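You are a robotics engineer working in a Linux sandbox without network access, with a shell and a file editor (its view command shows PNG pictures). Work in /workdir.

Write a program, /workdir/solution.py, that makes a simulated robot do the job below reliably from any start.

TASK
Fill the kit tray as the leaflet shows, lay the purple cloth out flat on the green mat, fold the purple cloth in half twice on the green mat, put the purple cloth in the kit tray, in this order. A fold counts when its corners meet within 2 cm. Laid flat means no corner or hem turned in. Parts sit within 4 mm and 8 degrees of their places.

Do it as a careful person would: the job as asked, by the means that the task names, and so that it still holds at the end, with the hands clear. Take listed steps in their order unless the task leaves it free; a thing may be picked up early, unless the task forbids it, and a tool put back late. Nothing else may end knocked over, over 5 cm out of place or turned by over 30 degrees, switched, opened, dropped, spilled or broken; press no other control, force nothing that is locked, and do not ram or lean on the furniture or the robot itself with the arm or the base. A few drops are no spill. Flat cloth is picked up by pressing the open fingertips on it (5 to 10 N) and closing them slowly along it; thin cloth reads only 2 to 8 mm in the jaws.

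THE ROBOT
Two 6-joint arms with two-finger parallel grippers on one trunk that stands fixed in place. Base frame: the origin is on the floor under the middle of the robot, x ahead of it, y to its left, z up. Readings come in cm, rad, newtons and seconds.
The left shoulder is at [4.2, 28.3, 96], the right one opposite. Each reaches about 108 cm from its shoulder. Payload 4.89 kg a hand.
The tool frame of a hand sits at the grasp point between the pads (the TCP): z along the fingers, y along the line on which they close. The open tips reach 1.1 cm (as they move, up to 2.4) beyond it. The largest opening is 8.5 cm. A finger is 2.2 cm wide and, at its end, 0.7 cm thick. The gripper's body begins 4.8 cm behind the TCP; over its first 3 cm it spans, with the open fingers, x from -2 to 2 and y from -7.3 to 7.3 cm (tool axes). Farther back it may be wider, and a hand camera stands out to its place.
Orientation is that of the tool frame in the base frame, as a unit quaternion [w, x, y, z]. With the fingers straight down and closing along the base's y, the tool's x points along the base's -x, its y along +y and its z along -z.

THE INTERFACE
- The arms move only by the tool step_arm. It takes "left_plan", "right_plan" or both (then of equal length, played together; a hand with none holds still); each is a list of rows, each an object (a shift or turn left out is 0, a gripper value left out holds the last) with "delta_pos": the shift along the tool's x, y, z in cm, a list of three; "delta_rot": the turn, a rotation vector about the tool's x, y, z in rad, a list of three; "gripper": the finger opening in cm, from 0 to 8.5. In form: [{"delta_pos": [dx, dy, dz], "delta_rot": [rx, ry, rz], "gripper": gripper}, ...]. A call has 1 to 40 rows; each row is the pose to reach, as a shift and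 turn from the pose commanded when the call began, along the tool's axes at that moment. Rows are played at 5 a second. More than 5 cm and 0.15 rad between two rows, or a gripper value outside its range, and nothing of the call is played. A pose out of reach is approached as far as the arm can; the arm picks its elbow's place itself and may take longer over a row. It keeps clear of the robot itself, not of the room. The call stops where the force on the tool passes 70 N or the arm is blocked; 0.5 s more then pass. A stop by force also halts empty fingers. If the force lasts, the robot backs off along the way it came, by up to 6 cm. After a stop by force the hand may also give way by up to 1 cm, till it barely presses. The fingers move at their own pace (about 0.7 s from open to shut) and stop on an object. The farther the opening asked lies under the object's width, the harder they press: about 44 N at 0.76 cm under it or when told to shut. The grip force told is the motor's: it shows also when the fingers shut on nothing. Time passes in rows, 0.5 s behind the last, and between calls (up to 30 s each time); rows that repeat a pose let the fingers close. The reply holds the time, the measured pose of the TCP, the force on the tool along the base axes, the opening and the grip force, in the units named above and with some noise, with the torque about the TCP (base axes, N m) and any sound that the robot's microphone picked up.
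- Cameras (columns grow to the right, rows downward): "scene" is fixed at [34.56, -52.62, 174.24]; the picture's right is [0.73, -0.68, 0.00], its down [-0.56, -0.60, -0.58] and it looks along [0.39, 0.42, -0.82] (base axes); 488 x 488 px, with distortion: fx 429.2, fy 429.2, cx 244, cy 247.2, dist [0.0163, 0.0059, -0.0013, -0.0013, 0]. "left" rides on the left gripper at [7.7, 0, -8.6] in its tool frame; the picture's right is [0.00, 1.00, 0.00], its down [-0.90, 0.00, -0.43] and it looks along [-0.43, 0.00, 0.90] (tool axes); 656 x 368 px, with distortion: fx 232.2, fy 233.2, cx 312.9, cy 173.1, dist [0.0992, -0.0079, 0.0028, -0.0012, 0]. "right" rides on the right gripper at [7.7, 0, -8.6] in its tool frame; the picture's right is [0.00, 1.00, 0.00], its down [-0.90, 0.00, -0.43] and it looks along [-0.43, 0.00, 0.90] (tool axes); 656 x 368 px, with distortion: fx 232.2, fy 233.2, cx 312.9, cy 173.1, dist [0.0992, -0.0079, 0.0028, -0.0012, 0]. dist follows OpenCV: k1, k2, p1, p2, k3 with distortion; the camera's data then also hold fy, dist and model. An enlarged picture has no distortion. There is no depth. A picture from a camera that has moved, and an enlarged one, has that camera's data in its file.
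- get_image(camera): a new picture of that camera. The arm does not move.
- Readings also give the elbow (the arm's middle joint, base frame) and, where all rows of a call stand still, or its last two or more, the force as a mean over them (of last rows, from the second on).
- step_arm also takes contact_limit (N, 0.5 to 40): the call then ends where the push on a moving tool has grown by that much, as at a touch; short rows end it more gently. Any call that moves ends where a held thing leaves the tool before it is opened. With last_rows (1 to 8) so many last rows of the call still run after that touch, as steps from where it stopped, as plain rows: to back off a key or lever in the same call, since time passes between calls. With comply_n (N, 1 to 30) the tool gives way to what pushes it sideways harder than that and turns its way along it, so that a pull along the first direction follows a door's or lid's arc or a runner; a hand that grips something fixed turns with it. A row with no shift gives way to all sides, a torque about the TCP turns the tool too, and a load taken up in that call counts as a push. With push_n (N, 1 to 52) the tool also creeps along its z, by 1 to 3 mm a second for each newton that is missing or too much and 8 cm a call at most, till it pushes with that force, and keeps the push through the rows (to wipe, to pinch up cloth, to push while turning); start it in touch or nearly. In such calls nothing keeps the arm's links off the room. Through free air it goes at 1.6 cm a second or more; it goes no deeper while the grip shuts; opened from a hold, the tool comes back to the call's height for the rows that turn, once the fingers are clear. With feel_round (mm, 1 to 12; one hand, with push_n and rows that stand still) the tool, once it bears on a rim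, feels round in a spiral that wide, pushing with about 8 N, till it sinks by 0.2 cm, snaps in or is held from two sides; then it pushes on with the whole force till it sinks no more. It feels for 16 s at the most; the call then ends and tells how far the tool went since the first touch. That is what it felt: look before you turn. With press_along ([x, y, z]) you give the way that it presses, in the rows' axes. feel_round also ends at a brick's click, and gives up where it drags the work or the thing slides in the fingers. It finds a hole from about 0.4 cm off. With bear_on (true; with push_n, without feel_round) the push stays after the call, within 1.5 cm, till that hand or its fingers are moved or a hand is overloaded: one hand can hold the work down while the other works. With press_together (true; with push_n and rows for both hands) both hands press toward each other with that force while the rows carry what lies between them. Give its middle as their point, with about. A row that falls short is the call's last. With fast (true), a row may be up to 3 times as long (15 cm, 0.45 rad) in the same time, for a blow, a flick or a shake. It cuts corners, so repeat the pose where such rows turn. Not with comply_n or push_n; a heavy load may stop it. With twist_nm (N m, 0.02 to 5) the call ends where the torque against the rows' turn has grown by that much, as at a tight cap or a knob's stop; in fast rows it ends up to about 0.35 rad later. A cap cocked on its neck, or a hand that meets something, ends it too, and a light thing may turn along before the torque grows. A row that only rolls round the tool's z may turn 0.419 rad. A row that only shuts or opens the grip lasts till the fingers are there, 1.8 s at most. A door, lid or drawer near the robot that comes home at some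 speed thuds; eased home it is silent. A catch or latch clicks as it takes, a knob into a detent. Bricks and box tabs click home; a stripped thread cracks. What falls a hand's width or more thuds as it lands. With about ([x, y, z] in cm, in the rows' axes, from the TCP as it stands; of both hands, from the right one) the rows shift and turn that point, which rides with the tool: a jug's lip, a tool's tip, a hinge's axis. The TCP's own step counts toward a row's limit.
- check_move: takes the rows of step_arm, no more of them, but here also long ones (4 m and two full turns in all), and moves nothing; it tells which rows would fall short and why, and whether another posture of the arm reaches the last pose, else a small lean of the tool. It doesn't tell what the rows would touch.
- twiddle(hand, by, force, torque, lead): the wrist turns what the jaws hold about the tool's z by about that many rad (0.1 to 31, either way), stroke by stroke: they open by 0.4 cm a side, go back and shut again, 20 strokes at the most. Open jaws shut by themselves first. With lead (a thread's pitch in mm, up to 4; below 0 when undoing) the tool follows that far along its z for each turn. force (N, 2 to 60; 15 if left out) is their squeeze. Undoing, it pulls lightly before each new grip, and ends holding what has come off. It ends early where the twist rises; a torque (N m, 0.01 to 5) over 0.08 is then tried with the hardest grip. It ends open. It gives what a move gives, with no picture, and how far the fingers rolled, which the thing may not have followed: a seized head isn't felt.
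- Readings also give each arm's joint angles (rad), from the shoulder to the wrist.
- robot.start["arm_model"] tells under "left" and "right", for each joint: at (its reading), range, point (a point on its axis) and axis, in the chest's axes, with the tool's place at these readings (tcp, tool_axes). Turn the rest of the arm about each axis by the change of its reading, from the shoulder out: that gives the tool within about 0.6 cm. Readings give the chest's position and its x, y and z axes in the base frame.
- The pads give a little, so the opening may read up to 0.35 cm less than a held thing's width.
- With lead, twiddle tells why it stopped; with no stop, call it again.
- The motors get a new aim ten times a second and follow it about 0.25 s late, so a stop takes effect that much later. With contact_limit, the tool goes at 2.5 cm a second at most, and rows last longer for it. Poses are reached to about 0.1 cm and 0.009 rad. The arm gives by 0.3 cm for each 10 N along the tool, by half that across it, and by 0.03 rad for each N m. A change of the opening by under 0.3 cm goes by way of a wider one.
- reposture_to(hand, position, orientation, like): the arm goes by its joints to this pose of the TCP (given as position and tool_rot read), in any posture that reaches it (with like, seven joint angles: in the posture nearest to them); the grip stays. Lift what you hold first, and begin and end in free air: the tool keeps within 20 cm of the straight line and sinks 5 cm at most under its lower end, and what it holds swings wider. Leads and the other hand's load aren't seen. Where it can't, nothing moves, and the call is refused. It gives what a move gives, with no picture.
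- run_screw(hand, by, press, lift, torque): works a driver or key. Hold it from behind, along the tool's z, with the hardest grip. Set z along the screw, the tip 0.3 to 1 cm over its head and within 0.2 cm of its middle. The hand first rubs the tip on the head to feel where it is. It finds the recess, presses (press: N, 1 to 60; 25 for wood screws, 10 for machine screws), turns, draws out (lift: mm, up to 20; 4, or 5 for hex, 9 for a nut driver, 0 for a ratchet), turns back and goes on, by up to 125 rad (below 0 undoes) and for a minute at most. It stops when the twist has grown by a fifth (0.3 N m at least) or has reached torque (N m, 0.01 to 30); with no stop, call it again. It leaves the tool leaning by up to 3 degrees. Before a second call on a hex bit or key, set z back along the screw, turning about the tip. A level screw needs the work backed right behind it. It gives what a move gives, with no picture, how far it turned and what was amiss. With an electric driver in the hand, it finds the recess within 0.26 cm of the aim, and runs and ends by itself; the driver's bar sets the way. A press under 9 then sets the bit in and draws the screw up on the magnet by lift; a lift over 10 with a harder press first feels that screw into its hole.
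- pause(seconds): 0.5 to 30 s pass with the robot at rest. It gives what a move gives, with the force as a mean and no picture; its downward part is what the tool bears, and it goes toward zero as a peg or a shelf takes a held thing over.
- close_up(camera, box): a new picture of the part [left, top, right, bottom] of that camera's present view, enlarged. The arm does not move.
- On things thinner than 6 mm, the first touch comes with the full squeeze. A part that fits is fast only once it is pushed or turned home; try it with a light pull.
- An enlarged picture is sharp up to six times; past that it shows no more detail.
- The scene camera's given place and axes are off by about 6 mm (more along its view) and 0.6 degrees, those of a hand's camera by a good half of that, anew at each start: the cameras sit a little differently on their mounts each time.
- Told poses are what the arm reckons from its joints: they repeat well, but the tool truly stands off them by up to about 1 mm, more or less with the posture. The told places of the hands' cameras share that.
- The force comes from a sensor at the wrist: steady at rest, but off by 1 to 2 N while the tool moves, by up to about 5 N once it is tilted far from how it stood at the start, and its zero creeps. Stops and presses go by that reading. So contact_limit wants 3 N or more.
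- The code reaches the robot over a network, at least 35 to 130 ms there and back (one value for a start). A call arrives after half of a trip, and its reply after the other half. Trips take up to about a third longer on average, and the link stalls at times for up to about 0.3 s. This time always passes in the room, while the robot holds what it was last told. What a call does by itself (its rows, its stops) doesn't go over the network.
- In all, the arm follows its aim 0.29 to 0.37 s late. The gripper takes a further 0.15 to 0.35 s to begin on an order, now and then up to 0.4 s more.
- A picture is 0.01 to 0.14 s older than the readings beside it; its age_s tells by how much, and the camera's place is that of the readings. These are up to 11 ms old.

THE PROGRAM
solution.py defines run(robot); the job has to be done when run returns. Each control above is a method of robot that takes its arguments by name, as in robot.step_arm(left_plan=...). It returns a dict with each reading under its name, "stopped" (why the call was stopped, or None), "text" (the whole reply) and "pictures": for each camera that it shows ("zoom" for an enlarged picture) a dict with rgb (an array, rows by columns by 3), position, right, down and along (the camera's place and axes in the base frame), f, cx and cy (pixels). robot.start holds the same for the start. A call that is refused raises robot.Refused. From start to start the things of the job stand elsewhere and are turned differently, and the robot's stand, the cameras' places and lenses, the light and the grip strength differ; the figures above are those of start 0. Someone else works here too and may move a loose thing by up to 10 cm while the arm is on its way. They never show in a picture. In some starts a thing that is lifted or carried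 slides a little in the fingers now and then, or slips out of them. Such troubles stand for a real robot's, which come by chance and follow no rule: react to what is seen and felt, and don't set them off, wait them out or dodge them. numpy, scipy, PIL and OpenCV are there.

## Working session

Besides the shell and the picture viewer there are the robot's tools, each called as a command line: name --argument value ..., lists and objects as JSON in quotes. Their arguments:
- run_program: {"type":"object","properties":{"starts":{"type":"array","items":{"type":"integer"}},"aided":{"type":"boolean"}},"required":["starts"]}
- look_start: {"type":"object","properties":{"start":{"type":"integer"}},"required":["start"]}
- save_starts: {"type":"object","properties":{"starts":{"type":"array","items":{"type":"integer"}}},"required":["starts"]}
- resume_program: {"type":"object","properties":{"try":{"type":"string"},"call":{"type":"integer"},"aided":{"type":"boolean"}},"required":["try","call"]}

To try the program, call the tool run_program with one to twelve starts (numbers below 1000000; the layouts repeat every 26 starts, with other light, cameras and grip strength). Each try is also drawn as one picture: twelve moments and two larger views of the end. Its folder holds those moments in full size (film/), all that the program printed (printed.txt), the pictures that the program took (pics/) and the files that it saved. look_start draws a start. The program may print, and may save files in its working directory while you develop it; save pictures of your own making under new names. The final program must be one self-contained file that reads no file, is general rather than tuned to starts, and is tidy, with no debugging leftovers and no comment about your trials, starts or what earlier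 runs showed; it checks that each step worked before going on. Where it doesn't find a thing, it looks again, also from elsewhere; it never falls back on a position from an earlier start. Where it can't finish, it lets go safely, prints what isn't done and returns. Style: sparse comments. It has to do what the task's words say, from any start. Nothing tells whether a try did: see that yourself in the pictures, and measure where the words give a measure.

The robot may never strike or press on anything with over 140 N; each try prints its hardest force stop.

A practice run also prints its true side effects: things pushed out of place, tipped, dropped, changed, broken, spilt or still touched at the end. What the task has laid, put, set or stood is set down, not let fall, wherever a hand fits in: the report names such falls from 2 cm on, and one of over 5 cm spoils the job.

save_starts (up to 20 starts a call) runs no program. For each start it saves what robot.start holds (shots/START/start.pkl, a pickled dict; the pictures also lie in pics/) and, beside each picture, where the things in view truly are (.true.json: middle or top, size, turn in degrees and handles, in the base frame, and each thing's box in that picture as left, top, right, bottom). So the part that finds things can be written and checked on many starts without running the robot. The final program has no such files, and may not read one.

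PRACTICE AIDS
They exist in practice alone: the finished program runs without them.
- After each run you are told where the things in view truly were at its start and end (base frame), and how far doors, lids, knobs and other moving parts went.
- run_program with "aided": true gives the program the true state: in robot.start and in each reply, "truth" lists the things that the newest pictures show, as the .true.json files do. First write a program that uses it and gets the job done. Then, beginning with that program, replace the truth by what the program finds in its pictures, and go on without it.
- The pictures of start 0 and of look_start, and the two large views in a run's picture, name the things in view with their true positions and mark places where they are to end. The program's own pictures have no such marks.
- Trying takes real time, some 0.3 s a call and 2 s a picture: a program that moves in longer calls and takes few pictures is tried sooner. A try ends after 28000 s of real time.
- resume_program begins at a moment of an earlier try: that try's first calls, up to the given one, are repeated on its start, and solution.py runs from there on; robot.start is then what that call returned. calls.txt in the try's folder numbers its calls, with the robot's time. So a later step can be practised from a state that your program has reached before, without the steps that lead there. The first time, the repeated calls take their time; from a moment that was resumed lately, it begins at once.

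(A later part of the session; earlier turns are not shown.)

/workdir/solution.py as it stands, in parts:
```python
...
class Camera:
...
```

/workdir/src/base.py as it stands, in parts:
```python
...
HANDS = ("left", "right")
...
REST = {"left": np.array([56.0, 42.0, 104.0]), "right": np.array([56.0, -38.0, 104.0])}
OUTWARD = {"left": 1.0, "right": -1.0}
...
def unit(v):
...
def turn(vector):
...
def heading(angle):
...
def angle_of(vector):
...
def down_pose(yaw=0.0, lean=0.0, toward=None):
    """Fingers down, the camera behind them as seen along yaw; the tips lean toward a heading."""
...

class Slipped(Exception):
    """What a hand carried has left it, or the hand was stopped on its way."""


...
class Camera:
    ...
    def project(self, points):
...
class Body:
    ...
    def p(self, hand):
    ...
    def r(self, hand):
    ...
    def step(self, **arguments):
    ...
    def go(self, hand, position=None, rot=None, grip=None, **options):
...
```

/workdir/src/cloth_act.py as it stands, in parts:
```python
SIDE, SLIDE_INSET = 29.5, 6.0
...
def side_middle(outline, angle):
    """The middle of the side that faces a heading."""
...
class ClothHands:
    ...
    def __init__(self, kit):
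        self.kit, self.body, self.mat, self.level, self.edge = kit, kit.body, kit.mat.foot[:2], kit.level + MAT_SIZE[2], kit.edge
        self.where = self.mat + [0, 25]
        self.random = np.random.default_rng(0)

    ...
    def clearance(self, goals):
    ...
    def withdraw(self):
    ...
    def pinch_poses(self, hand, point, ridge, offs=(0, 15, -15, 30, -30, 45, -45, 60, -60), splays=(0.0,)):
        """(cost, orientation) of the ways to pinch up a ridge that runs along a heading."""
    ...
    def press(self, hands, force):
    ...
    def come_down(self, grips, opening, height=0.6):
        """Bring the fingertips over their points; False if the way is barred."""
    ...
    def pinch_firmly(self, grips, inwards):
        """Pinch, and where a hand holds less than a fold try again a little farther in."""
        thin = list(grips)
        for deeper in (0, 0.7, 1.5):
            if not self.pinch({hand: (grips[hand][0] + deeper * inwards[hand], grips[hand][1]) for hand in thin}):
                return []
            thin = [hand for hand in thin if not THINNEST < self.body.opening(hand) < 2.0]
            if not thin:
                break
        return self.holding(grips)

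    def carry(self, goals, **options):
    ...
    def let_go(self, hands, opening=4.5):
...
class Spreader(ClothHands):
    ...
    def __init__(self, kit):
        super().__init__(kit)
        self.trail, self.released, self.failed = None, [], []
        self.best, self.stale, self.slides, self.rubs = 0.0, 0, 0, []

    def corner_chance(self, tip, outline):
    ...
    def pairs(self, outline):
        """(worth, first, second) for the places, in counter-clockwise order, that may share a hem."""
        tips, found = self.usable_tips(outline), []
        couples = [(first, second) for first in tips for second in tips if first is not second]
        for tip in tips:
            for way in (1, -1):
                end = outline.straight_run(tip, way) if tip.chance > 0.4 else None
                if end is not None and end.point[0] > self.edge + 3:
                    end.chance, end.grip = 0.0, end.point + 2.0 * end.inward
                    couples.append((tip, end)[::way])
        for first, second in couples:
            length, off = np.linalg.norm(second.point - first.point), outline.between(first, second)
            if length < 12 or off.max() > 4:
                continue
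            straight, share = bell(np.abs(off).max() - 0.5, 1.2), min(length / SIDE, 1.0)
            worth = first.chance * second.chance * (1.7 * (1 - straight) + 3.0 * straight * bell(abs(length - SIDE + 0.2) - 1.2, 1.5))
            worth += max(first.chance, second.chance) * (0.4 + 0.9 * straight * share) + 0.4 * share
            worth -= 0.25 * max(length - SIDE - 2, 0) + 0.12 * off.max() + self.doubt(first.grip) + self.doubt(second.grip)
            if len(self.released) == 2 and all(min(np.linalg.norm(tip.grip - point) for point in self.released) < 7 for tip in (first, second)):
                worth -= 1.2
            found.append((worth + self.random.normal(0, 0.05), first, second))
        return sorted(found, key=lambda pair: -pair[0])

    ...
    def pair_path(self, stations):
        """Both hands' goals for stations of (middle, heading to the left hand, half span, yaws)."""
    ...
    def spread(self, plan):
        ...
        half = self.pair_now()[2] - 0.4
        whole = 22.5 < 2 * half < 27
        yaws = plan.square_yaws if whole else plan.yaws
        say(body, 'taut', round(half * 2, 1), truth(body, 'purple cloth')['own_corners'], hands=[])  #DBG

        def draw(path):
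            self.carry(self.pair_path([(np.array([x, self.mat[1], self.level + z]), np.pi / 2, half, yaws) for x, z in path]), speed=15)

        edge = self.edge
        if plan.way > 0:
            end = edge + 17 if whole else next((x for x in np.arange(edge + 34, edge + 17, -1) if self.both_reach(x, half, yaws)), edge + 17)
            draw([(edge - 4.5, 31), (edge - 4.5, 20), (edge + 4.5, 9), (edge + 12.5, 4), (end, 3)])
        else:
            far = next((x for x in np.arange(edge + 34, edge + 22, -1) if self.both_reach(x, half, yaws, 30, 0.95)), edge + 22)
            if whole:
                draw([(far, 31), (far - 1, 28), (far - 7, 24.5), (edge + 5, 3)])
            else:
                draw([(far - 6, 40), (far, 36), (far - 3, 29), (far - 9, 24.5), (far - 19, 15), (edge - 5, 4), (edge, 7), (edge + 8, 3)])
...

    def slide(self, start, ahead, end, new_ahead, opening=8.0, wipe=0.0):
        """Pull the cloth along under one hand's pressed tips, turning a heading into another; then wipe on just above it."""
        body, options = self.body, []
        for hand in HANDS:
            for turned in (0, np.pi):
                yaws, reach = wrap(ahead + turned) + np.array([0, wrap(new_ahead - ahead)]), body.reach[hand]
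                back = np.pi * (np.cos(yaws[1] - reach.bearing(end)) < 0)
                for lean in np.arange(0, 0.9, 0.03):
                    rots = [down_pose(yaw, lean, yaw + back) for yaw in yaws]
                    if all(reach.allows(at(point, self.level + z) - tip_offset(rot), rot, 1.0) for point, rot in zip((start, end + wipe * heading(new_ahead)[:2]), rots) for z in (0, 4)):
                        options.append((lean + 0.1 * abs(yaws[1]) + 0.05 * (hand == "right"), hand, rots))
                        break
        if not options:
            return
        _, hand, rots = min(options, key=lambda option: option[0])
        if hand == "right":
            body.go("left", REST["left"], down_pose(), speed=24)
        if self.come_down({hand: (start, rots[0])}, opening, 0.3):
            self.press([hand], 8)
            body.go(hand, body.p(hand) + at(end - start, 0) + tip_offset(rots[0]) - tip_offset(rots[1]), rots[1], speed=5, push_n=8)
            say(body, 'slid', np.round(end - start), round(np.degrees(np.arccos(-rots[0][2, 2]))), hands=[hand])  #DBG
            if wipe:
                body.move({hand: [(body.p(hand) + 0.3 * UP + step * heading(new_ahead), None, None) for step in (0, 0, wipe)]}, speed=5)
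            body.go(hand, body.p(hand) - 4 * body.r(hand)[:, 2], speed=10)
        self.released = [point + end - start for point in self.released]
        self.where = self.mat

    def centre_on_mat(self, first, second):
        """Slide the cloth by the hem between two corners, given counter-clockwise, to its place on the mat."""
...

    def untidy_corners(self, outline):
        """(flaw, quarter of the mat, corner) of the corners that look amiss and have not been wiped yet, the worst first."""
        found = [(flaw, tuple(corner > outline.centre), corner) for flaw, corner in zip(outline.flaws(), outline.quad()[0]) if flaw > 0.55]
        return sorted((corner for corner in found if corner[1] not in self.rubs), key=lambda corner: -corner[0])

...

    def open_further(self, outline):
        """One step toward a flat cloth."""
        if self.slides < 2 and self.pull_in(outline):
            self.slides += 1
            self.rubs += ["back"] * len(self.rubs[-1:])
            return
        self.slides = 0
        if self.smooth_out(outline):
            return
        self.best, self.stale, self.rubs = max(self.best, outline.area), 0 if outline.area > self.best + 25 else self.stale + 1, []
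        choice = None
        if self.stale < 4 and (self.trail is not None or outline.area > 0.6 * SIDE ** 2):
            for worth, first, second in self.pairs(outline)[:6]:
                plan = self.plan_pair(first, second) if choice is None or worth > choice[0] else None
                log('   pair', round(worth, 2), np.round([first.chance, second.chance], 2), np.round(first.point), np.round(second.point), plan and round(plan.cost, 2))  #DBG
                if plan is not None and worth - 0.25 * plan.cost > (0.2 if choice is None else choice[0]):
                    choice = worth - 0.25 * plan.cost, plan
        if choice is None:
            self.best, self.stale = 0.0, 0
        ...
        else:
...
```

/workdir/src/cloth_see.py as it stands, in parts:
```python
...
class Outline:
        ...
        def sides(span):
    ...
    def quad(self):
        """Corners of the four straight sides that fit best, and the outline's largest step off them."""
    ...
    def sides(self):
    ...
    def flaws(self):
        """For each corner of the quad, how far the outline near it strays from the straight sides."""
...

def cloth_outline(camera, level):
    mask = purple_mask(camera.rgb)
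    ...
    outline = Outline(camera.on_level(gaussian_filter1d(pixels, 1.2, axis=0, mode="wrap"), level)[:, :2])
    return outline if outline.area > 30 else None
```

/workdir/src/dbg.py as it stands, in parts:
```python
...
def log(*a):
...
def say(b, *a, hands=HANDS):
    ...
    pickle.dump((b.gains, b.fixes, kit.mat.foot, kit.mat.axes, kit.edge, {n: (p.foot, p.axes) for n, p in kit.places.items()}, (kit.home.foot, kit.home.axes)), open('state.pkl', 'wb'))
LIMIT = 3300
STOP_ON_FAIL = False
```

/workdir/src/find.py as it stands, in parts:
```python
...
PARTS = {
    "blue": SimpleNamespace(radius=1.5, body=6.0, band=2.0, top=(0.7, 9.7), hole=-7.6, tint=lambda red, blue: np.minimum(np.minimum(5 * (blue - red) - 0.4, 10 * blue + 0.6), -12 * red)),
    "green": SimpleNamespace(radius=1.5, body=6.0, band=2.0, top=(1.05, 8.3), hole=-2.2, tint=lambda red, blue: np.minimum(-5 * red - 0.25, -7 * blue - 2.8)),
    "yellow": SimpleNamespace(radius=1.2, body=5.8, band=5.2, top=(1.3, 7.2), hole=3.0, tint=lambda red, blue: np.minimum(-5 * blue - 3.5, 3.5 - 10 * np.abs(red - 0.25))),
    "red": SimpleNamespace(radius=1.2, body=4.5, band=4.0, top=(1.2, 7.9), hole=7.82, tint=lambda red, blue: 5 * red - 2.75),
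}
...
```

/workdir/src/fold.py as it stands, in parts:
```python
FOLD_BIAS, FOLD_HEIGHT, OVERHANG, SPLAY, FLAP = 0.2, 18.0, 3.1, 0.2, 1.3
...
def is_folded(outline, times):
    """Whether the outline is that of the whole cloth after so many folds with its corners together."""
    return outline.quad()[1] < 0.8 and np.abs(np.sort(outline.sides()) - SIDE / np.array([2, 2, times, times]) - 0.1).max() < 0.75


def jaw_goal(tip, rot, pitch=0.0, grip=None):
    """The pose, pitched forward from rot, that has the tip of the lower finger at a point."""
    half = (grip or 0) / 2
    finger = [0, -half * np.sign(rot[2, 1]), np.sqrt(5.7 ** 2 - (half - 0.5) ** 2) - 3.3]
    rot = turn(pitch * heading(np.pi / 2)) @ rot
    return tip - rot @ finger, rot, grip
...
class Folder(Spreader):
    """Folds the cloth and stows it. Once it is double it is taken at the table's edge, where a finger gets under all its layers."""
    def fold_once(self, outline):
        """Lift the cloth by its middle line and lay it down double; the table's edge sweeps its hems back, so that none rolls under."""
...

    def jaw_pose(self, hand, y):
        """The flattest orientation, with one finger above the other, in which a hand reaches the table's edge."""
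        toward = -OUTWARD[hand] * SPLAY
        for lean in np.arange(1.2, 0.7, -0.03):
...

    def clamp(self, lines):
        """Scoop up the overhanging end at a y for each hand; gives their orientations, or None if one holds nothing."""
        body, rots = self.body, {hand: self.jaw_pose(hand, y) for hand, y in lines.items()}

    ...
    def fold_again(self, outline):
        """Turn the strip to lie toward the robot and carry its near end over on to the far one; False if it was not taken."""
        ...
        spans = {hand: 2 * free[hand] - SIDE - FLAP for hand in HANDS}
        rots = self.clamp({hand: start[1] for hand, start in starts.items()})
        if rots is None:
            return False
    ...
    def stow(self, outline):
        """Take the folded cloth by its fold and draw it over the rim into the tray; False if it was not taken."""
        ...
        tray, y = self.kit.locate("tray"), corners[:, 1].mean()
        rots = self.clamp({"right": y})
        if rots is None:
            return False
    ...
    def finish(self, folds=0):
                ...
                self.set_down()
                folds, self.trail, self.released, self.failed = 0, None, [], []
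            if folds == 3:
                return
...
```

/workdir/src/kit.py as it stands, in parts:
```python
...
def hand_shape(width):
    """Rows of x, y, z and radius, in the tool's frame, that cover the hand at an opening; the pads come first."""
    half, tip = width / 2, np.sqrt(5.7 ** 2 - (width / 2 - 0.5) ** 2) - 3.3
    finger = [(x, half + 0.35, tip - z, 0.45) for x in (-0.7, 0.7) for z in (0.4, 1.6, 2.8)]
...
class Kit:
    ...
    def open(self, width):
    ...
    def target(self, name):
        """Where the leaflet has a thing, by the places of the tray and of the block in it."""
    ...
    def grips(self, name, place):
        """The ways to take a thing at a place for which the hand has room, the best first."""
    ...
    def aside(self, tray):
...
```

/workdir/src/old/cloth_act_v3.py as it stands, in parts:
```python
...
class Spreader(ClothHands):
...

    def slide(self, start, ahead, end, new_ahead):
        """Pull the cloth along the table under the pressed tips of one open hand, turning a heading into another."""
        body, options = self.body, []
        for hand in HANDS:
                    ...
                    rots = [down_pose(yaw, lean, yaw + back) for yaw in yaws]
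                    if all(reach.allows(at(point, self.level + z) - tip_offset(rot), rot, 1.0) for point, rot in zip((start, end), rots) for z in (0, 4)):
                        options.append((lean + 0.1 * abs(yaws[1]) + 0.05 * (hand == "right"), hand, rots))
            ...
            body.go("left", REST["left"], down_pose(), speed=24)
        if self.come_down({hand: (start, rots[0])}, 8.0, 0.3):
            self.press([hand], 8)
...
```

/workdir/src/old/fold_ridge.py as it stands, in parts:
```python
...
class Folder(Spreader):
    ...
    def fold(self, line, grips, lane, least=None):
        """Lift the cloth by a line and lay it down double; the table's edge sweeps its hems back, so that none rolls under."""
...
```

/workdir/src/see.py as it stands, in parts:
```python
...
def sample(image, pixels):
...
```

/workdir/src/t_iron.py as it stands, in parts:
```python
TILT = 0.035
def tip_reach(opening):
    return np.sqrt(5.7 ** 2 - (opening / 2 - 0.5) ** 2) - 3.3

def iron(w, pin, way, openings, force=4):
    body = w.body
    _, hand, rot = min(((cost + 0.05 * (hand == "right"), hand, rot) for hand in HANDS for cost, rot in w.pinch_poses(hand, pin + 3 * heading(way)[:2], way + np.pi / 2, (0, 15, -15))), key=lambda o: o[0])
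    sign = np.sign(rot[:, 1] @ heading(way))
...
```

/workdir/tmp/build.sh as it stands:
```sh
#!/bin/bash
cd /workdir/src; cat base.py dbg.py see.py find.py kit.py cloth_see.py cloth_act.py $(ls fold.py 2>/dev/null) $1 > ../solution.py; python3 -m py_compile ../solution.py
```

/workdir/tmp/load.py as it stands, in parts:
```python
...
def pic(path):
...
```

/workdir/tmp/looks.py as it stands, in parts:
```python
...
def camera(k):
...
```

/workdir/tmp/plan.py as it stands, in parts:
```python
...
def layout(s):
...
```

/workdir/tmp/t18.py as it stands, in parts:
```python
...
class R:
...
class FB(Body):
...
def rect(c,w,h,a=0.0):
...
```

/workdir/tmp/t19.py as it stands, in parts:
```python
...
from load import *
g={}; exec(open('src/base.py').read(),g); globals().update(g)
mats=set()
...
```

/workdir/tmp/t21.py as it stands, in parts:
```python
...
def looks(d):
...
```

View /workdir/tmp/m.png

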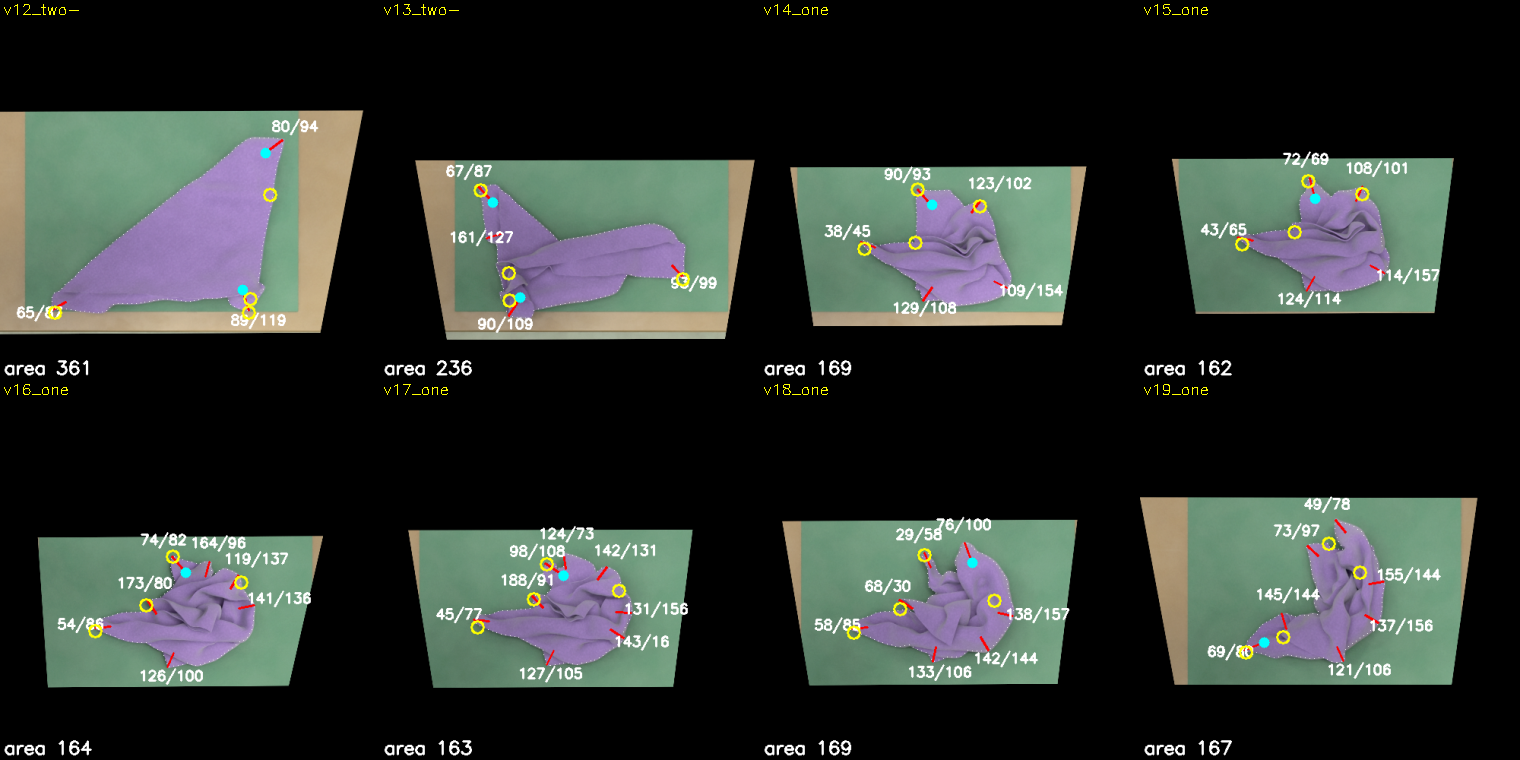

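```bash
cd /workdir; cp src/cloth_act.py src/old/cloth_act_v3.py; cp src/fold.py src/old/fold_v3.py
python3 - <<'E'
import re
def sub(path, old, new, count=1):
    s=open(path).read()
    assert s.count(old)>=1, (path, old[:60])
    open(path,'w').write(s.replace(old,new) if count==0 else s.replace(old,new,count))
def between(path, a, b, new):
    s=open(path).read(); i=s.index(a); j=s.index(b,i)
    open(path,'w').write(s[:i]+new+s[j:])

sub('src/base.py','class Slipped(Exception):','''def tip_reach(opening):
    """How far the fingertips reach beyond the TCP."""
    return np.sqrt(5.7 ** 2 - (opening / 2 - 0.5) ** 2) - 3.3


class Slipped(Exception):''')
sub('src/kit.py','np.sqrt(5.7 ** 2 - (width / 2 - 0.5) ** 2) - 3.3','tip_reach(width)')
sub('src/fold.py','''    half = (grip or 0) / 2
    finger = [0, -half * np.sign(rot[2, 1]), np.sqrt(5.7 ** 2 - (half - 0.5) ** 2) - 3.3]
''','''    finger = [0, -(grip or 0) / 2 * np.sign(rot[2, 1]), tip_reach(grip or 0)]
''')

sub('src/cloth_see.py','''def cloth_outline(camera, level):''','''def corner_shades(camera, outline, level):
    """For each corner of the quad, how dark a line a raised or turned-over tip draws near it."""
    corners, shades = outline.quad()[0], []
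    steps = np.stack(np.meshgrid(*[np.arange(0, 6, 0.15)] * 2), -1).reshape(-1, 2)
    for k in range(4):
        points = corners[k] + steps @ [unit(corners[k - 1] - corners[k]), unit(corners[(k + 1) % 4] - corners[k])]
        inside = np.array([outline.inside(point) > 0.25 for point in points])
        near = inside & (np.linalg.norm(steps, axis=1) < 4.2)
        grey = np.nan_to_num(sample(camera.image, camera.project(np.column_stack([points, np.full(len(points), level)]))[None]))[0].mean(-1)
        shades.append(1 - np.percentile(grey[near], 3) / max(np.median(grey[inside]), 1) if near.sum() > 10 else 0.0)
    return np.array(shades)


def cloth_outline(camera, level):''')
sub('src/cloth_see.py','''    return outline if outline.area > 30 else None''','''    outline.camera = camera
    return outline if outline.area > 30 else None''')

P='src/cloth_act.py'
sub(P,'''        self.where = self.mat + [0, 25]
''','''        self.where, self.taken = self.mat + [0, 25], []
''')
sub(P,'''        thin = list(grips)
''','''        thin, self.taken = list(grips), [point for point, _ in grips.values()]
''')
sub(P,'''        self.best, self.stale, self.slides, self.rubs = 0.0, 0, 0, []
''','''        self.best, self.stale, self.slides, self.rubs, self.misses = 0.0, 0, 0, [], 0
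''')
sub(P,'if length < 12 or off.max() > 4:','if length < 14 or off.max() > 4:')
between(P,'        def draw(path):','        edge = self.edge\n','''        def draw(path):
            goals = self.pair_path([(np.array([x, self.mat[1], self.level + z]), np.pi / 2, half, yaws) for x, z in path])
            if min(self.clearance(dict(zip(HANDS, both))) for both in zip(*goals.values())) < 0:
                say(body, 'too close', round(2 * half, 1))  #DBG
                self.let_go(["right"])
                raise Slipped
            self.carry(goals, speed=15)

''')
between(P,'    def slide(self','        body, options = self.body, []','''    def slide(self, start, ahead, end, new_ahead):
        """Pull the cloth along under one hand's pressed tips, turning a heading into another."""
''')
sub(P,'zip((start, end + wipe * heading(new_ahead)[:2]), rots)','zip((start, end), rots)')
sub(P,'(start, rots[0])}, opening, 0.3)','(start, rots[0])}, 8.0, 0.3)')
between(P,'            if wipe:\n','            body.go(hand, body.p(hand) - 4 * body.r(hand)[:, 2], speed=10)','')
between(P,'    def untidy_corners(self','    def open_further(self','''    def iron(self, pin, way):
        """Hold the cloth with one fingertip and wipe the other outward along a heading; the tool tilts so that the first bears more."""
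        body, openings = self.body, np.linspace(0.6, 6.6, 16)
        options = [(cost + 0.05 * (hand == "right"), hand, rot) for hand in HANDS for cost, rot in self.pinch_poses(hand, pin + 3 * heading(way)[:2], way + np.pi / 2, (0, 15, -15))]
        if not options:
            return
        _, hand, rot = min(options, key=lambda option: option[0])
        sign, rot = np.sign(rot[:, 1] @ heading(way)), turn(-0.035 * heading(way + np.pi / 2)) @ rot
        if hand == "right":
            body.go("left", REST["left"], down_pose(), speed=24)
        if self.come_down({hand: (pin, rot)}, openings[0], 0.3):
            self.press([hand], 6)
            rows = [{"gripper": float(width), "delta_pos": [0, float(sign * (width - openings[0]) / 2), float(tip_reach(openings[0]) - tip_reach(width))]} for width in openings[1:]]
            body.step(**{hand + "_plan": rows}, push_n=6)
            say(body, 'ironed', np.round(np.degrees([way, np.arccos(-rot[2, 2])])), hands=[hand])  #DBG
            body.go(hand, body.p(hand) - 4 * body.r(hand)[:, 2], speed=10)

    def untidy_corners(self, outline):
        """(quarter of the cloth, corner) of the corners that look amiss and have not been ironed yet."""
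        amiss = (outline.flaws() > 0.6) | (corner_shades(outline.camera, outline, self.level + 0.1) > 0.17)
        found = [(tuple(corner > outline.centre), corner) for corner in outline.quad()[0][amiss]]
        return [(quarter, corner) for quarter, corner in found if quarter not in self.rubs]

    def is_flat(self, outline):
        return outline.area > 0.95 * SIDE ** 2 and np.abs(outline.sides() - SIDE).max() < 1.2 and outline.flaws().max() < min(0.68 + 0.06 * self.misses, 0.95)

    def smooth_out(self, outline):
        """Draw a nearly flat cloth over the table's edge, so that what is turned in hangs out or trails, and iron its corners; False if that is no use."""
        corners, off = outline.quad()
        lengths = outline.sides()
        if outline.area < 0.78 * SIDE ** 2 or off > 3 or lengths.min() < 22 or lengths.max() > SIDE + 2:
            return False
        short = SIDE - lengths[np.argsort(np.abs(corners - np.roll(corners, 1, 0))[:, 0])[2:]].min()
        untidy = self.untidy_corners(outline) if outline.area > 0.93 * SIDE ** 2 else []
        log('   smooth', round(short, 1), np.round(outline.flaws(), 2), np.round(corner_shades(outline.camera, outline, self.level + 0.1), 2))  #DBG
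        if not self.is_flat(outline) and self.rubs.count("near") < 1 + (short > 1.2):
            self.rubs.append("near")
            way = angle_of(side_middle(outline, np.pi) - side_middle(outline, 0))
            self.slide(side_middle(outline, np.pi) - 7 * heading(way)[:2], way, np.array([self.edge + 2.5, self.mat[1]]), np.pi)
            self.trail = None
            log('   op NEAR')  #DBG
            return True
        for quarter, corner in untidy:
            self.rubs.append(quarter)
            way = angle_of(corner - outline.centre)
            self.iron(corner - 6.0 * heading(way)[:2], way)
            log('   op IRON')  #DBG
        self.misses += outline.area > 0.93 * SIDE ** 2 and not untidy
        return bool(untidy)

''')
sub(P,'''            self.rubs += ["back"] * len(self.rubs[-1:])
''','')

F='src/fold.py'
sub(F,'''    return outline.quad()[1] < 0.8 and np.abs(np.sort(outline.sides()) - SIDE / np.array([2, 2, times, times]) - 0.1).max() < 0.75''',
'''    excess = np.sort(outline.sides()) - SIDE / np.array([2, 2, times, times])
    return outline.quad()[1] < 0.9 and excess.min() > -1.1 and excess.max() < 0.85''')
sub(F,'def jaw_pose(self, hand, y):','def jaw_pose(self, hand, y, splay):')
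sub(F,'toward = -OUTWARD[hand] * SPLAY','toward = -OUTWARD[hand] * splay')
sub(F,'def clamp(self, lines):','def clamp(self, lines, splay=0.0):')
sub(F,'self.jaw_pose(hand, y) for','self.jaw_pose(hand, y, splay) for')
sub(F,'for hand, start in starts.items()})\n','for hand, start in starts.items()}, SPLAY)\n')
sub(F,'''                folds, self.trail, self.released, self.failed = 0, None, [], []
''','''                folds, self.trail, self.released, self.failed = 0, None, [], self.failed + self.taken
''')
E
sed -n '/def advance/,$p' src/fold.py; sed -n '/def pull_in/,/def on_mat/p' src/cloth_act.py; cat tmp/t18.py
```

```text
    def advance(self, outline, folds):
        """Take the next step with the cloth, which has had so many folds; gives their new number, 3 once it is in the tray."""
        if self.is_flat(outline) and not self.untidy_corners(outline):
            self.trail, self.released, self.failed, self.best, self.stale = None, [], [], 0.0, 0
            if self.on_mat(outline):
                self.rubs = []
                return int(self.fold_once(outline))
            self.recentre(outline)
        elif folds == 1 and is_folded(outline, 1):
            self.note('once')  #DBG
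            return 1 + self.fold_again(outline)
        elif folds == 2 and is_folded(outline, 2) and self.on_mat(outline):
            self.note('twice')  #DBG
            return 2 if not self.stow(outline) else 3 * self.in_tray()
        elif folds and outline.points[:, 0].min() < self.edge + 1 and outline.quad()[1] < 1.5:
            start = side_middle(outline, 0) - [SLIDE_INSET, 0]
            self.slide(start, 0.0, start + [7, 0], 0.0)
            return folds
        else:
            if folds and STOP_ON_FAIL:  #DBG
                self.note('failed')  #DBG
                raise Stuck("fold failed")  #DBG
            self.open_further(outline)
        return 0

    def finish(self, folds=0):
        for _ in range(90):
            try:
                folds = self.advance(self.look(), folds)
            except (Slipped, self.body.robot.Refused):
                self.set_down()
                folds, self.trail, self.released, self.failed = 0, None, [], self.failed + self.taken
            if folds == 3:
                return
            if time.time() - T0 > LIMIT and not folds:  #DBG
                break  #DBG
        raise Stuck("the purple cloth is not folded and in the tray")
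    def pull_in(self, outline):
        """If the cloth hangs over the table's edge and its far side is no use, slide it on."""
        if outline.points[:, 0].min() > self.edge + 0.7:
            return False
        corners = [outline.points[np.argmax(outline.points @ [1, side])] for side in (-1, 1)]
        width, depth = np.linalg.norm(corners[0] - corners[1]), np.mean(corners, 0)[0] - self.edge
        square = abs(width - SIDE) < 1.5 and outline.area > 0.93 * width * min(depth, SIDE) and outline.quad()[1] < 2.5
        if width < 16 or depth > 31 or not (square or self.trail is None or self.trail[0] < 0):
            return False
        self.centre_on_mat(*corners)
        return True

    def on_mat(self, outline):
import sys,pickle; sys.path.insert(0,'/workdir/tmp')
from load import *
g=load_src('base','dbg','see','find','kit','cloth_see','cloth_act','fold'); globals().update(g)
st=pickle.load(open('shots/0/start.pkl','rb'))
class R:
    start=st
    def __init__(s): s.n=0
class FB(Body):
    def play(s,paths,**o):
        paths=s.even(paths); n=max(len(r) for r in paths.values())
        for i in range(n):
            for h,rows in paths.items():
                p,r,gr=rows[i]
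                if not s.reach[h].allows(p,r): s.bad.append(('reach',h,np.round(p)))
                q=Rotation.from_matrix(r).as_quat(); s.state[h+'_position']=p; s.state[h+'_tool_rot']=[q[3],*q[:3]]
            s.gap=min(s.gap,gap(*[s.reach[h].spheres(s.p(h),s.r(h)) for h in HANDS]))
            s.room=min(s.room,*[s.kit.room(s.reach[h].spheres(s.p(h),s.r(h))[8:]) for h in HANDS])
            if 'contact_limit' in o: break
    def step(s,**a): s.state.update(left_opening=0.3,right_opening=0.3,stopped=None)
g['save']=g['log']=lambda *a:None; g['zoom_at']=lambda *a:SimpleNamespace(rgb=0); g['say']=lambda *a,**k:None; g['truth']=lambda *a:{'own_corners':0}
Kit.locate=lambda s,n:s.places[n]
Folder.note=lambda *a:None
import plan
def rect(c,w,h,a=0.0):
    q=(box_corners(np.array([w,h,0]))[:4]@turn(a*UP).T)[:,:2]+c
    return Outline(np.vstack([np.linspace(q[k-1],q[k],50)[:-1] for k in range(4)]))
for s in range(26):
    plan.out=[]; k=plan.layout(s); k.places['tray']=k.aside(k.places['tray'])
    for n in ('block',*PARTS): k.places[n]=k.target(n)
    b=FB(R()); b.bad=[]; b.kit=k; k.body=b; w=Folder(k); m=w.mat; res=[]
    for step in range(3):
        b.gap=b.room=99; w.withdraw(); b.go('left',[m[0]-18,m[1],116],down_pose())
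        if step==0: w.fold_once(rect(m+[2,1],29.4,29.4,0.05))
        if step==1: w.fold_again(rect(np.array([w.edge+12,m[1]]),14.5,29.6,0.03))
        if step==2: w.stow(rect(w.where-[5,0],15,15))
        w.withdraw(); res.append((round(b.gap,1),round(b.room,1)))
    print(s,m,[(float(a),float(c)) for a,c in res],b.bad[:3])
```

```bash
cd /workdir; cat tmp/plan.py | head -40; python3 - <<'E'
s=open('/workdir/tmp/t18.py').read()
i=s.index('for s in range(26):')
s=s[:i]+'''Folder.drawn_back=lambda *a:0.0
def fake_look(s,name=''):
    s.withdraw(); s.body.go('left',[s.mat[0]-18,s.mat[1],116],down_pose()); return s.next.pop(0)
Folder.look=fake_look
for s in range(26):
    plan.out=[]; k=plan.layout(s); k.places['tray']=k.aside(k.places['tray'])
    for n in ('block',*PARTS): k.places[n]=k.target(n)
    b=FB(R()); b.bad=[]; b.kit=k; k.body=b; w=Folder(k); m=w.mat; res=[]; lane=np.clip(0,m[1]-8,m[1]+8); e=w.edge
    for step in range(5):
        b.gap=b.room=99; w.withdraw(); b.go('left',[m[0]-18,m[1],116],down_pose())
        if step==0: ok=w.fold_once(rect(m+[0,1],29.4,29.4,0.05))
        if step==1:
            w.next=[rect(np.array([e+18,lane]),29.5,14.7,0.03),rect(np.array([e+13.2,lane]),26.4,14.7,0.02)]
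            ok=w.fold_again(rect(np.array([e+12,m[1]]),14.5,29.6,0.03))
        if step==2:
            w.next=[rect(np.array([e+5.8,lane]),11.65,14.7,0.02)]
            ok=w.stow(rect(np.array([e+19,lane]),14.8,14.8))
        if step==3:
            n0=len(b.bad); ok=[]
            for sx in (1,-1):
                for sy in (1,-1):
                    a=angle_of([sx,sy]); p=m+[-1,0]+14.7*np.array([sx,sy])-3*heading(a)[:2]
                    ok.append(round(min([c for h in HANDS for c,_ in w.pinch_poses(h,p,a+np.pi/2,(0,15,-15))]+[9]),1))
        if step==4:
            w.centre_on_mat(np.array([e+25,m[1]-14.7]),np.array([e+25,m[1]+14.7])); ok=np.round(np.degrees(np.arccos(-b.r('left')[2,2])))
        w.withdraw(); res.append((ok,round(b.gap,1),round(b.room,1)))
    print(s,m,str(res).replace('np.float64',''),b.bad[:3])
'''
open('/workdir/tmp/t18.py','w').write(s)
E
python3 tmp/t18.py
```

```text
import sys,pickle,time; sys.path.insert(0,'/workdir/tmp')
from load import *
g=load_src('base','dbg','see','find','kit'); globals().update(g)
np.set_printoptions(precision=1,suppress=True,linewidth=170)
def layout(s):
    T={}
    for f in glob.glob(f'shots/{s}/pics/*.true.json'):
        for x in json.load(open(f))['things']: T[x['name']+('_top' if 'top' in x else '')]=x
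    st=pickle.load(open(f'shots/{s}/start.pkl','rb'))
    b=Body(SimpleNamespace(start=st)); m=np.array(T['green mat_top']['top'])
    k=Kit(b,Place(m-[0,0,.2]),m[0]-20.5)
    for n,full in NAMES.items(): k.places[n]=Place(at(T[full]['centre'],74),np.radians(T[full]['yaw']) if n in('tray','block') else 0.0)
    k.places['tray']=resting(k.places['tray'],k.mat)
    def mv(goal):
        tray=k.places['tray']; p=k.wall_grip(tray,goal); out.append(f"tray{(goal.foot-tray.foot)[:2]} wall{tray.local(p[0][0])[:2]} lean{np.degrees(np.arccos(-p[0][1][2,2])):.0f} n{len(p)}"+(f" sw{np.degrees(pose_angles(p[2][1])[0]-pose_angles(p[0][1])[0]):.0f}" if len(p)>2 else '')); k.note('tray',resting(goal,k.mat))
    k.move_tray=mv; k.locate=lambda n,o=():k.places[n]
    return k
def pack(k,n):
    for _ in range(3):
        g=k.direct_grip(n,k.places[n])
        if g: 
            if g.cost>0: out.append(f'{n}:{g.cost:.1f}')
            break
        g,st=k.staging(n,k.places[n]); out.append(f"{n} stage{(st.foot-k.places[n].foot)[:2]} {np.degrees(wrap(st.yaw-k.places[n].yaw)):.0f}° lean{np.degrees(g.lean):.0f} c{g.cost:.1f}"); k.places[n]=st
    k.places[n]=k.target(n); k.packed.append(n)
if __name__=='__main__':
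  for s in range(26):
    out=[]; k=layout(s); t=time.time(); home=k.places['tray']
    try:
        k.ready_tray(); pack(k,'block')
        while k.loose(): pack(k,min(k.loose(), key=lambda name: min([grip.cost for grip in k.grips(name, k.places[name])] + [50])))
        k.clear_mat(); k.move_tray(home)
    except Stuck as e: out.append('STUCK '+str(e))
    print(s,' | '.join(out),round(time.time()-t,1))
0 [81.5 11.5] [(True, (11.4), (14.4)), (True, (3.4), (10.3)), (True, (27.0), (8.5)), ([(0.0), (0.4), (0.0), (0.0)], (39.9), (34.5)), ((0.0), (39.7), (31.3))] []
1 [81.5 -3.5] [(True, (11.4), (14.8)), (True, (3.4), (20.0)), (True, (25.3), (3.6)), ([(0.2), (0.0), (0.0), (0.0)], (25.3), (29.3)), ((0.0), (25.3), (22.6))] []
2 [81.5 11.5] [(True, (11.4), (16.1)), (True, (3.4), (11.4)), (True, (27.0), (3.6)), ([(0.0), (0.4), (0.0), (0.0)], (39.9), (29.1)), ((0.0), (39.7), (29.1))] []
3 [81.5  1.5] [(True, (11.4), (13.3)), (True, (3.4), (15.0)), (True, (28.3), (3.6)), ([(0.1), (0.1), (0.0), (0.0)], (30.1), (33.7)), ((7.0), (30.1), (29.7))] []
4 [81.5  6.5] [(True, (11.4), (13.5)), (True, (3.4), (11.6)), (True, (28.7), (3.6)), ([(0.0), (0.3), (0.0), (0.0)], (35.0), (30.8)), ((0.0), (34.8), (30.3))] []
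5 [81.5 11.5] [(True, (11.4), (16.3)), (True, (3.4), (11.6)), (True, (27.0), (3.6)), ([(0.0), (0.4), (0.0), (0.0)], (39.9), (29.2)), ((0.0), (39.7), (29.2))] []
6 [81.5  1.5] [(True, (11.4), (13.6)), (True, (3.4), (16.2)), (True, (28.3), (3.6)), ([(0.1), (0.1), (0.0), (0.0)], (30.1), (32.8)), ((7.0), (30.1), (30.5))] []
7 [81.5 11.5] [(True, (11.4), (15.7)), (True, (3.4), (11.5)), (True, (27.0), (3.6)), ([(0.0), (0.4), (0.0), (0.0)], (39.9), (28.4)), ((0.0), (39.7), (28.4))] []
8 [86.5 -3.5] [(True, (11.4), (14.9)), (True, (3.4), (20.4)), (True, (26.8), (3.6)), ([(0.5), (0.4), (0.0), (0.0)], (26.8), (31.3)), ((0.0), (26.8), (20.8))] []
9 [86.5 -3.5] [(True, (11.4), (13.0)), (True, (3.4), (20.2)), (True, (26.8), (3.6)), ([(0.5), (0.4), (0.0), (0.0)], (26.8), (35.9)), ((0.0), (26.8), (19.8))] []
10 [81.5 11.5] [(True, (11.4), (14.2)), (True, (3.4), (9.8)), (True, (27.0), (8.5)), ([(0.0), (0.4), (0.0), (0.0)], (39.9), (34.4)), ((0.0), (39.7), (31.1))] []
11 [81.5  6.5] [(True, (11.4), (13.1)), (True, (3.4), (13.8)), (True, (28.7), (8.5)), ([(0.0), (0.3), (0.0), (0.0)], (35.0), (34.7)), ((0.0), (34.8), (29.8))] []
12 [86.5 11.5] [(True, (12.4), (12.8)), (True, (3.4), (13.1)), (True, (28.0), (3.6)), ([(0.3), (0.7), (0.0), (0.0)], (41.0), (29.1)), ((9.0), (41.0), (29.1))] []
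13 [81.5  6.5] [(True, (11.4), (11.7)), (True, (3.4), (10.5)), (True, (28.7), (8.5)), ([(0.0), (0.3), (0.0), (0.0)], (35.0), (28.1)), ((0.0), (34.8), (28.1))] []
14 [81.5 -3.5] [(True, (11.4), (13.3)), (True, (3.4), (19.5)), (True, (25.3), (3.6)), ([(0.2), (0.0), (0.0), (0.0)], (25.3), (34.5)), ((0.0), (25.3), (22.1))] []
15 [81.5 11.5] [(True, (11.4), (14.6)), (True, (3.4), (11.3)), (True, (27.0), (3.6)), ([(0.0), (0.4), (0.0), (0.0)], (39.9), (29.3)), ((0.0), (39.7), (29.3))] []
16 [81.5 11.5] [(True, (11.4), (14.8)), (True, (3.4), (10.9)), (True, (27.0), (3.6)), ([(0.0), (0.4), (0.0), (0.0)], (39.9), (31.2)), ((0.0), (39.7), (31.1))] []
17 [81.5  6.5] [(True, (11.4), (12.7)), (True, (3.4), (14.1)), (True, (28.7), (3.6)), ([(0.0), (0.3), (0.0), (0.0)], (35.0), (27.6)), ((0.0), (34.8), (27.6))] []
18 [81.5 11.5] [(True, (11.4), (14.9)), (True, (3.4), (14.5)), (True, (27.0), (8.5)), ([(0.0), (0.4), (0.0), (0.0)], (39.9), (34.6)), ((0.0), (39.7), (31.8))] []
19 [81.5  1.5] [(True, (11.4), (14.0)), (True, (3.4), (17.0)), (True, (28.3), (3.6)), ([(0.1), (0.1), (0.0), (0.0)], (30.1), (32.8)), ((7.0), (30.1), (30.8))] []
20 [81.5  1.5] [(True, (11.4), (14.1)), (True, (3.4), (13.8)), (True, (28.3), (8.5)), ([(0.1), (0.1), (0.0), (0.0)], (30.1), (34.6)), ((7.0), (30.1), (29.7))] []
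21 [81.5 16.5] [(True, (11.4), (17.3)), (True, (3.4), (15.4)), (True, (22.3), (3.6)), ([(0.0), (0.5), (0.0), (0.0)], (44.7), (27.3)), ((0.0), (44.5), (27.3))] []
22 [81.5  6.5] [(True, (11.4), (14.2)), (True, (3.4), (14.3)), (True, (28.7), (8.5)), ([(0.0), (0.3), (0.0), (0.0)], (35.0), (34.9)), ((0.0), (34.8), (31.0))] []
23 [81.5 16.5] [(True, (11.4), (18.3)), (True, (3.4), (16.4)), (True, (22.3), (3.6)), ([(0.0), (0.5), (0.0), (0.0)], (44.7), (29.6)), ((0.0), (44.5), (29.6))] []
24 [86.5 16.5] [(True, (15.9), (13.1)), (True, (3.4), (13.9)), (True, (23.2), (8.5)), ([(0.2), (0.9), (0.0), (0.0)], (45.7), (35.8)), ((5.0), (45.7), (35.8))] []
25 [86.5 11.5] [(True, (12.4), (13.6)), (True, (3.4), (11.7)), (True, (28.0), (3.6)), ([(0.3), (0.7), (0.0), (0.0)], (41.0), (31.6)), ((9.0), (41.0), (31.6))] []
```

```bash
cd /workdir; python3 - <<'E'
s=open('src/fold.py').read()
s=s.replace('''        rots = self.clamp({"right": y})
''','''        y -= 2 * (int(body.robot.start["left_position"][0] * 100) % 2); log('   stow offset', round(y - corners[:, 1].mean(), 1))  #DBG
        rots = self.clamp({"right": y})
''')
open('src/fold.py','w').write(s)
s=open('src/dbg.py').read().replace('LIMIT = 3300','LIMIT = 2900'); open('src/dbg.py','w').write(s)
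E
tmp/build.sh main.py; python3 -m pyflakes solution.py 2>/dev/null | head; python3 - <<'E'
import sys; sys.path.insert(0,'/workdir/tmp')
from t21 import *
import time
L=looks('runs/042_start7')
for k in L[-8:-3]:
    c=Camera(pic(k.file)); o=cloth_outline(c,74.3); t=time.time(); print(k.t,np.round(corner_shades(c,o,74.3),2),np.round(o.flaws(),2),round(time.time()-t,2))
E
```

```text
1073 [0.08 0.02 0.24 0.1 ] [0.14 0.25 0.4  0.46] 0.07
1089 [0.07 0.03 0.18 0.07] [0.36 0.22 0.42 0.53] 0.06
1105 [0.07 0.02 0.33 0.1 ] [0.24 0.3  0.46 0.56] 0.06
1124 [0.05 0.17 0.11 0.04] [0.13 0.41 0.53 0.5 ] 0.06
1142 [0.07 0.04 0.24 0.11] [0.43 0.34 0.34 0.5 ] 0.12
```

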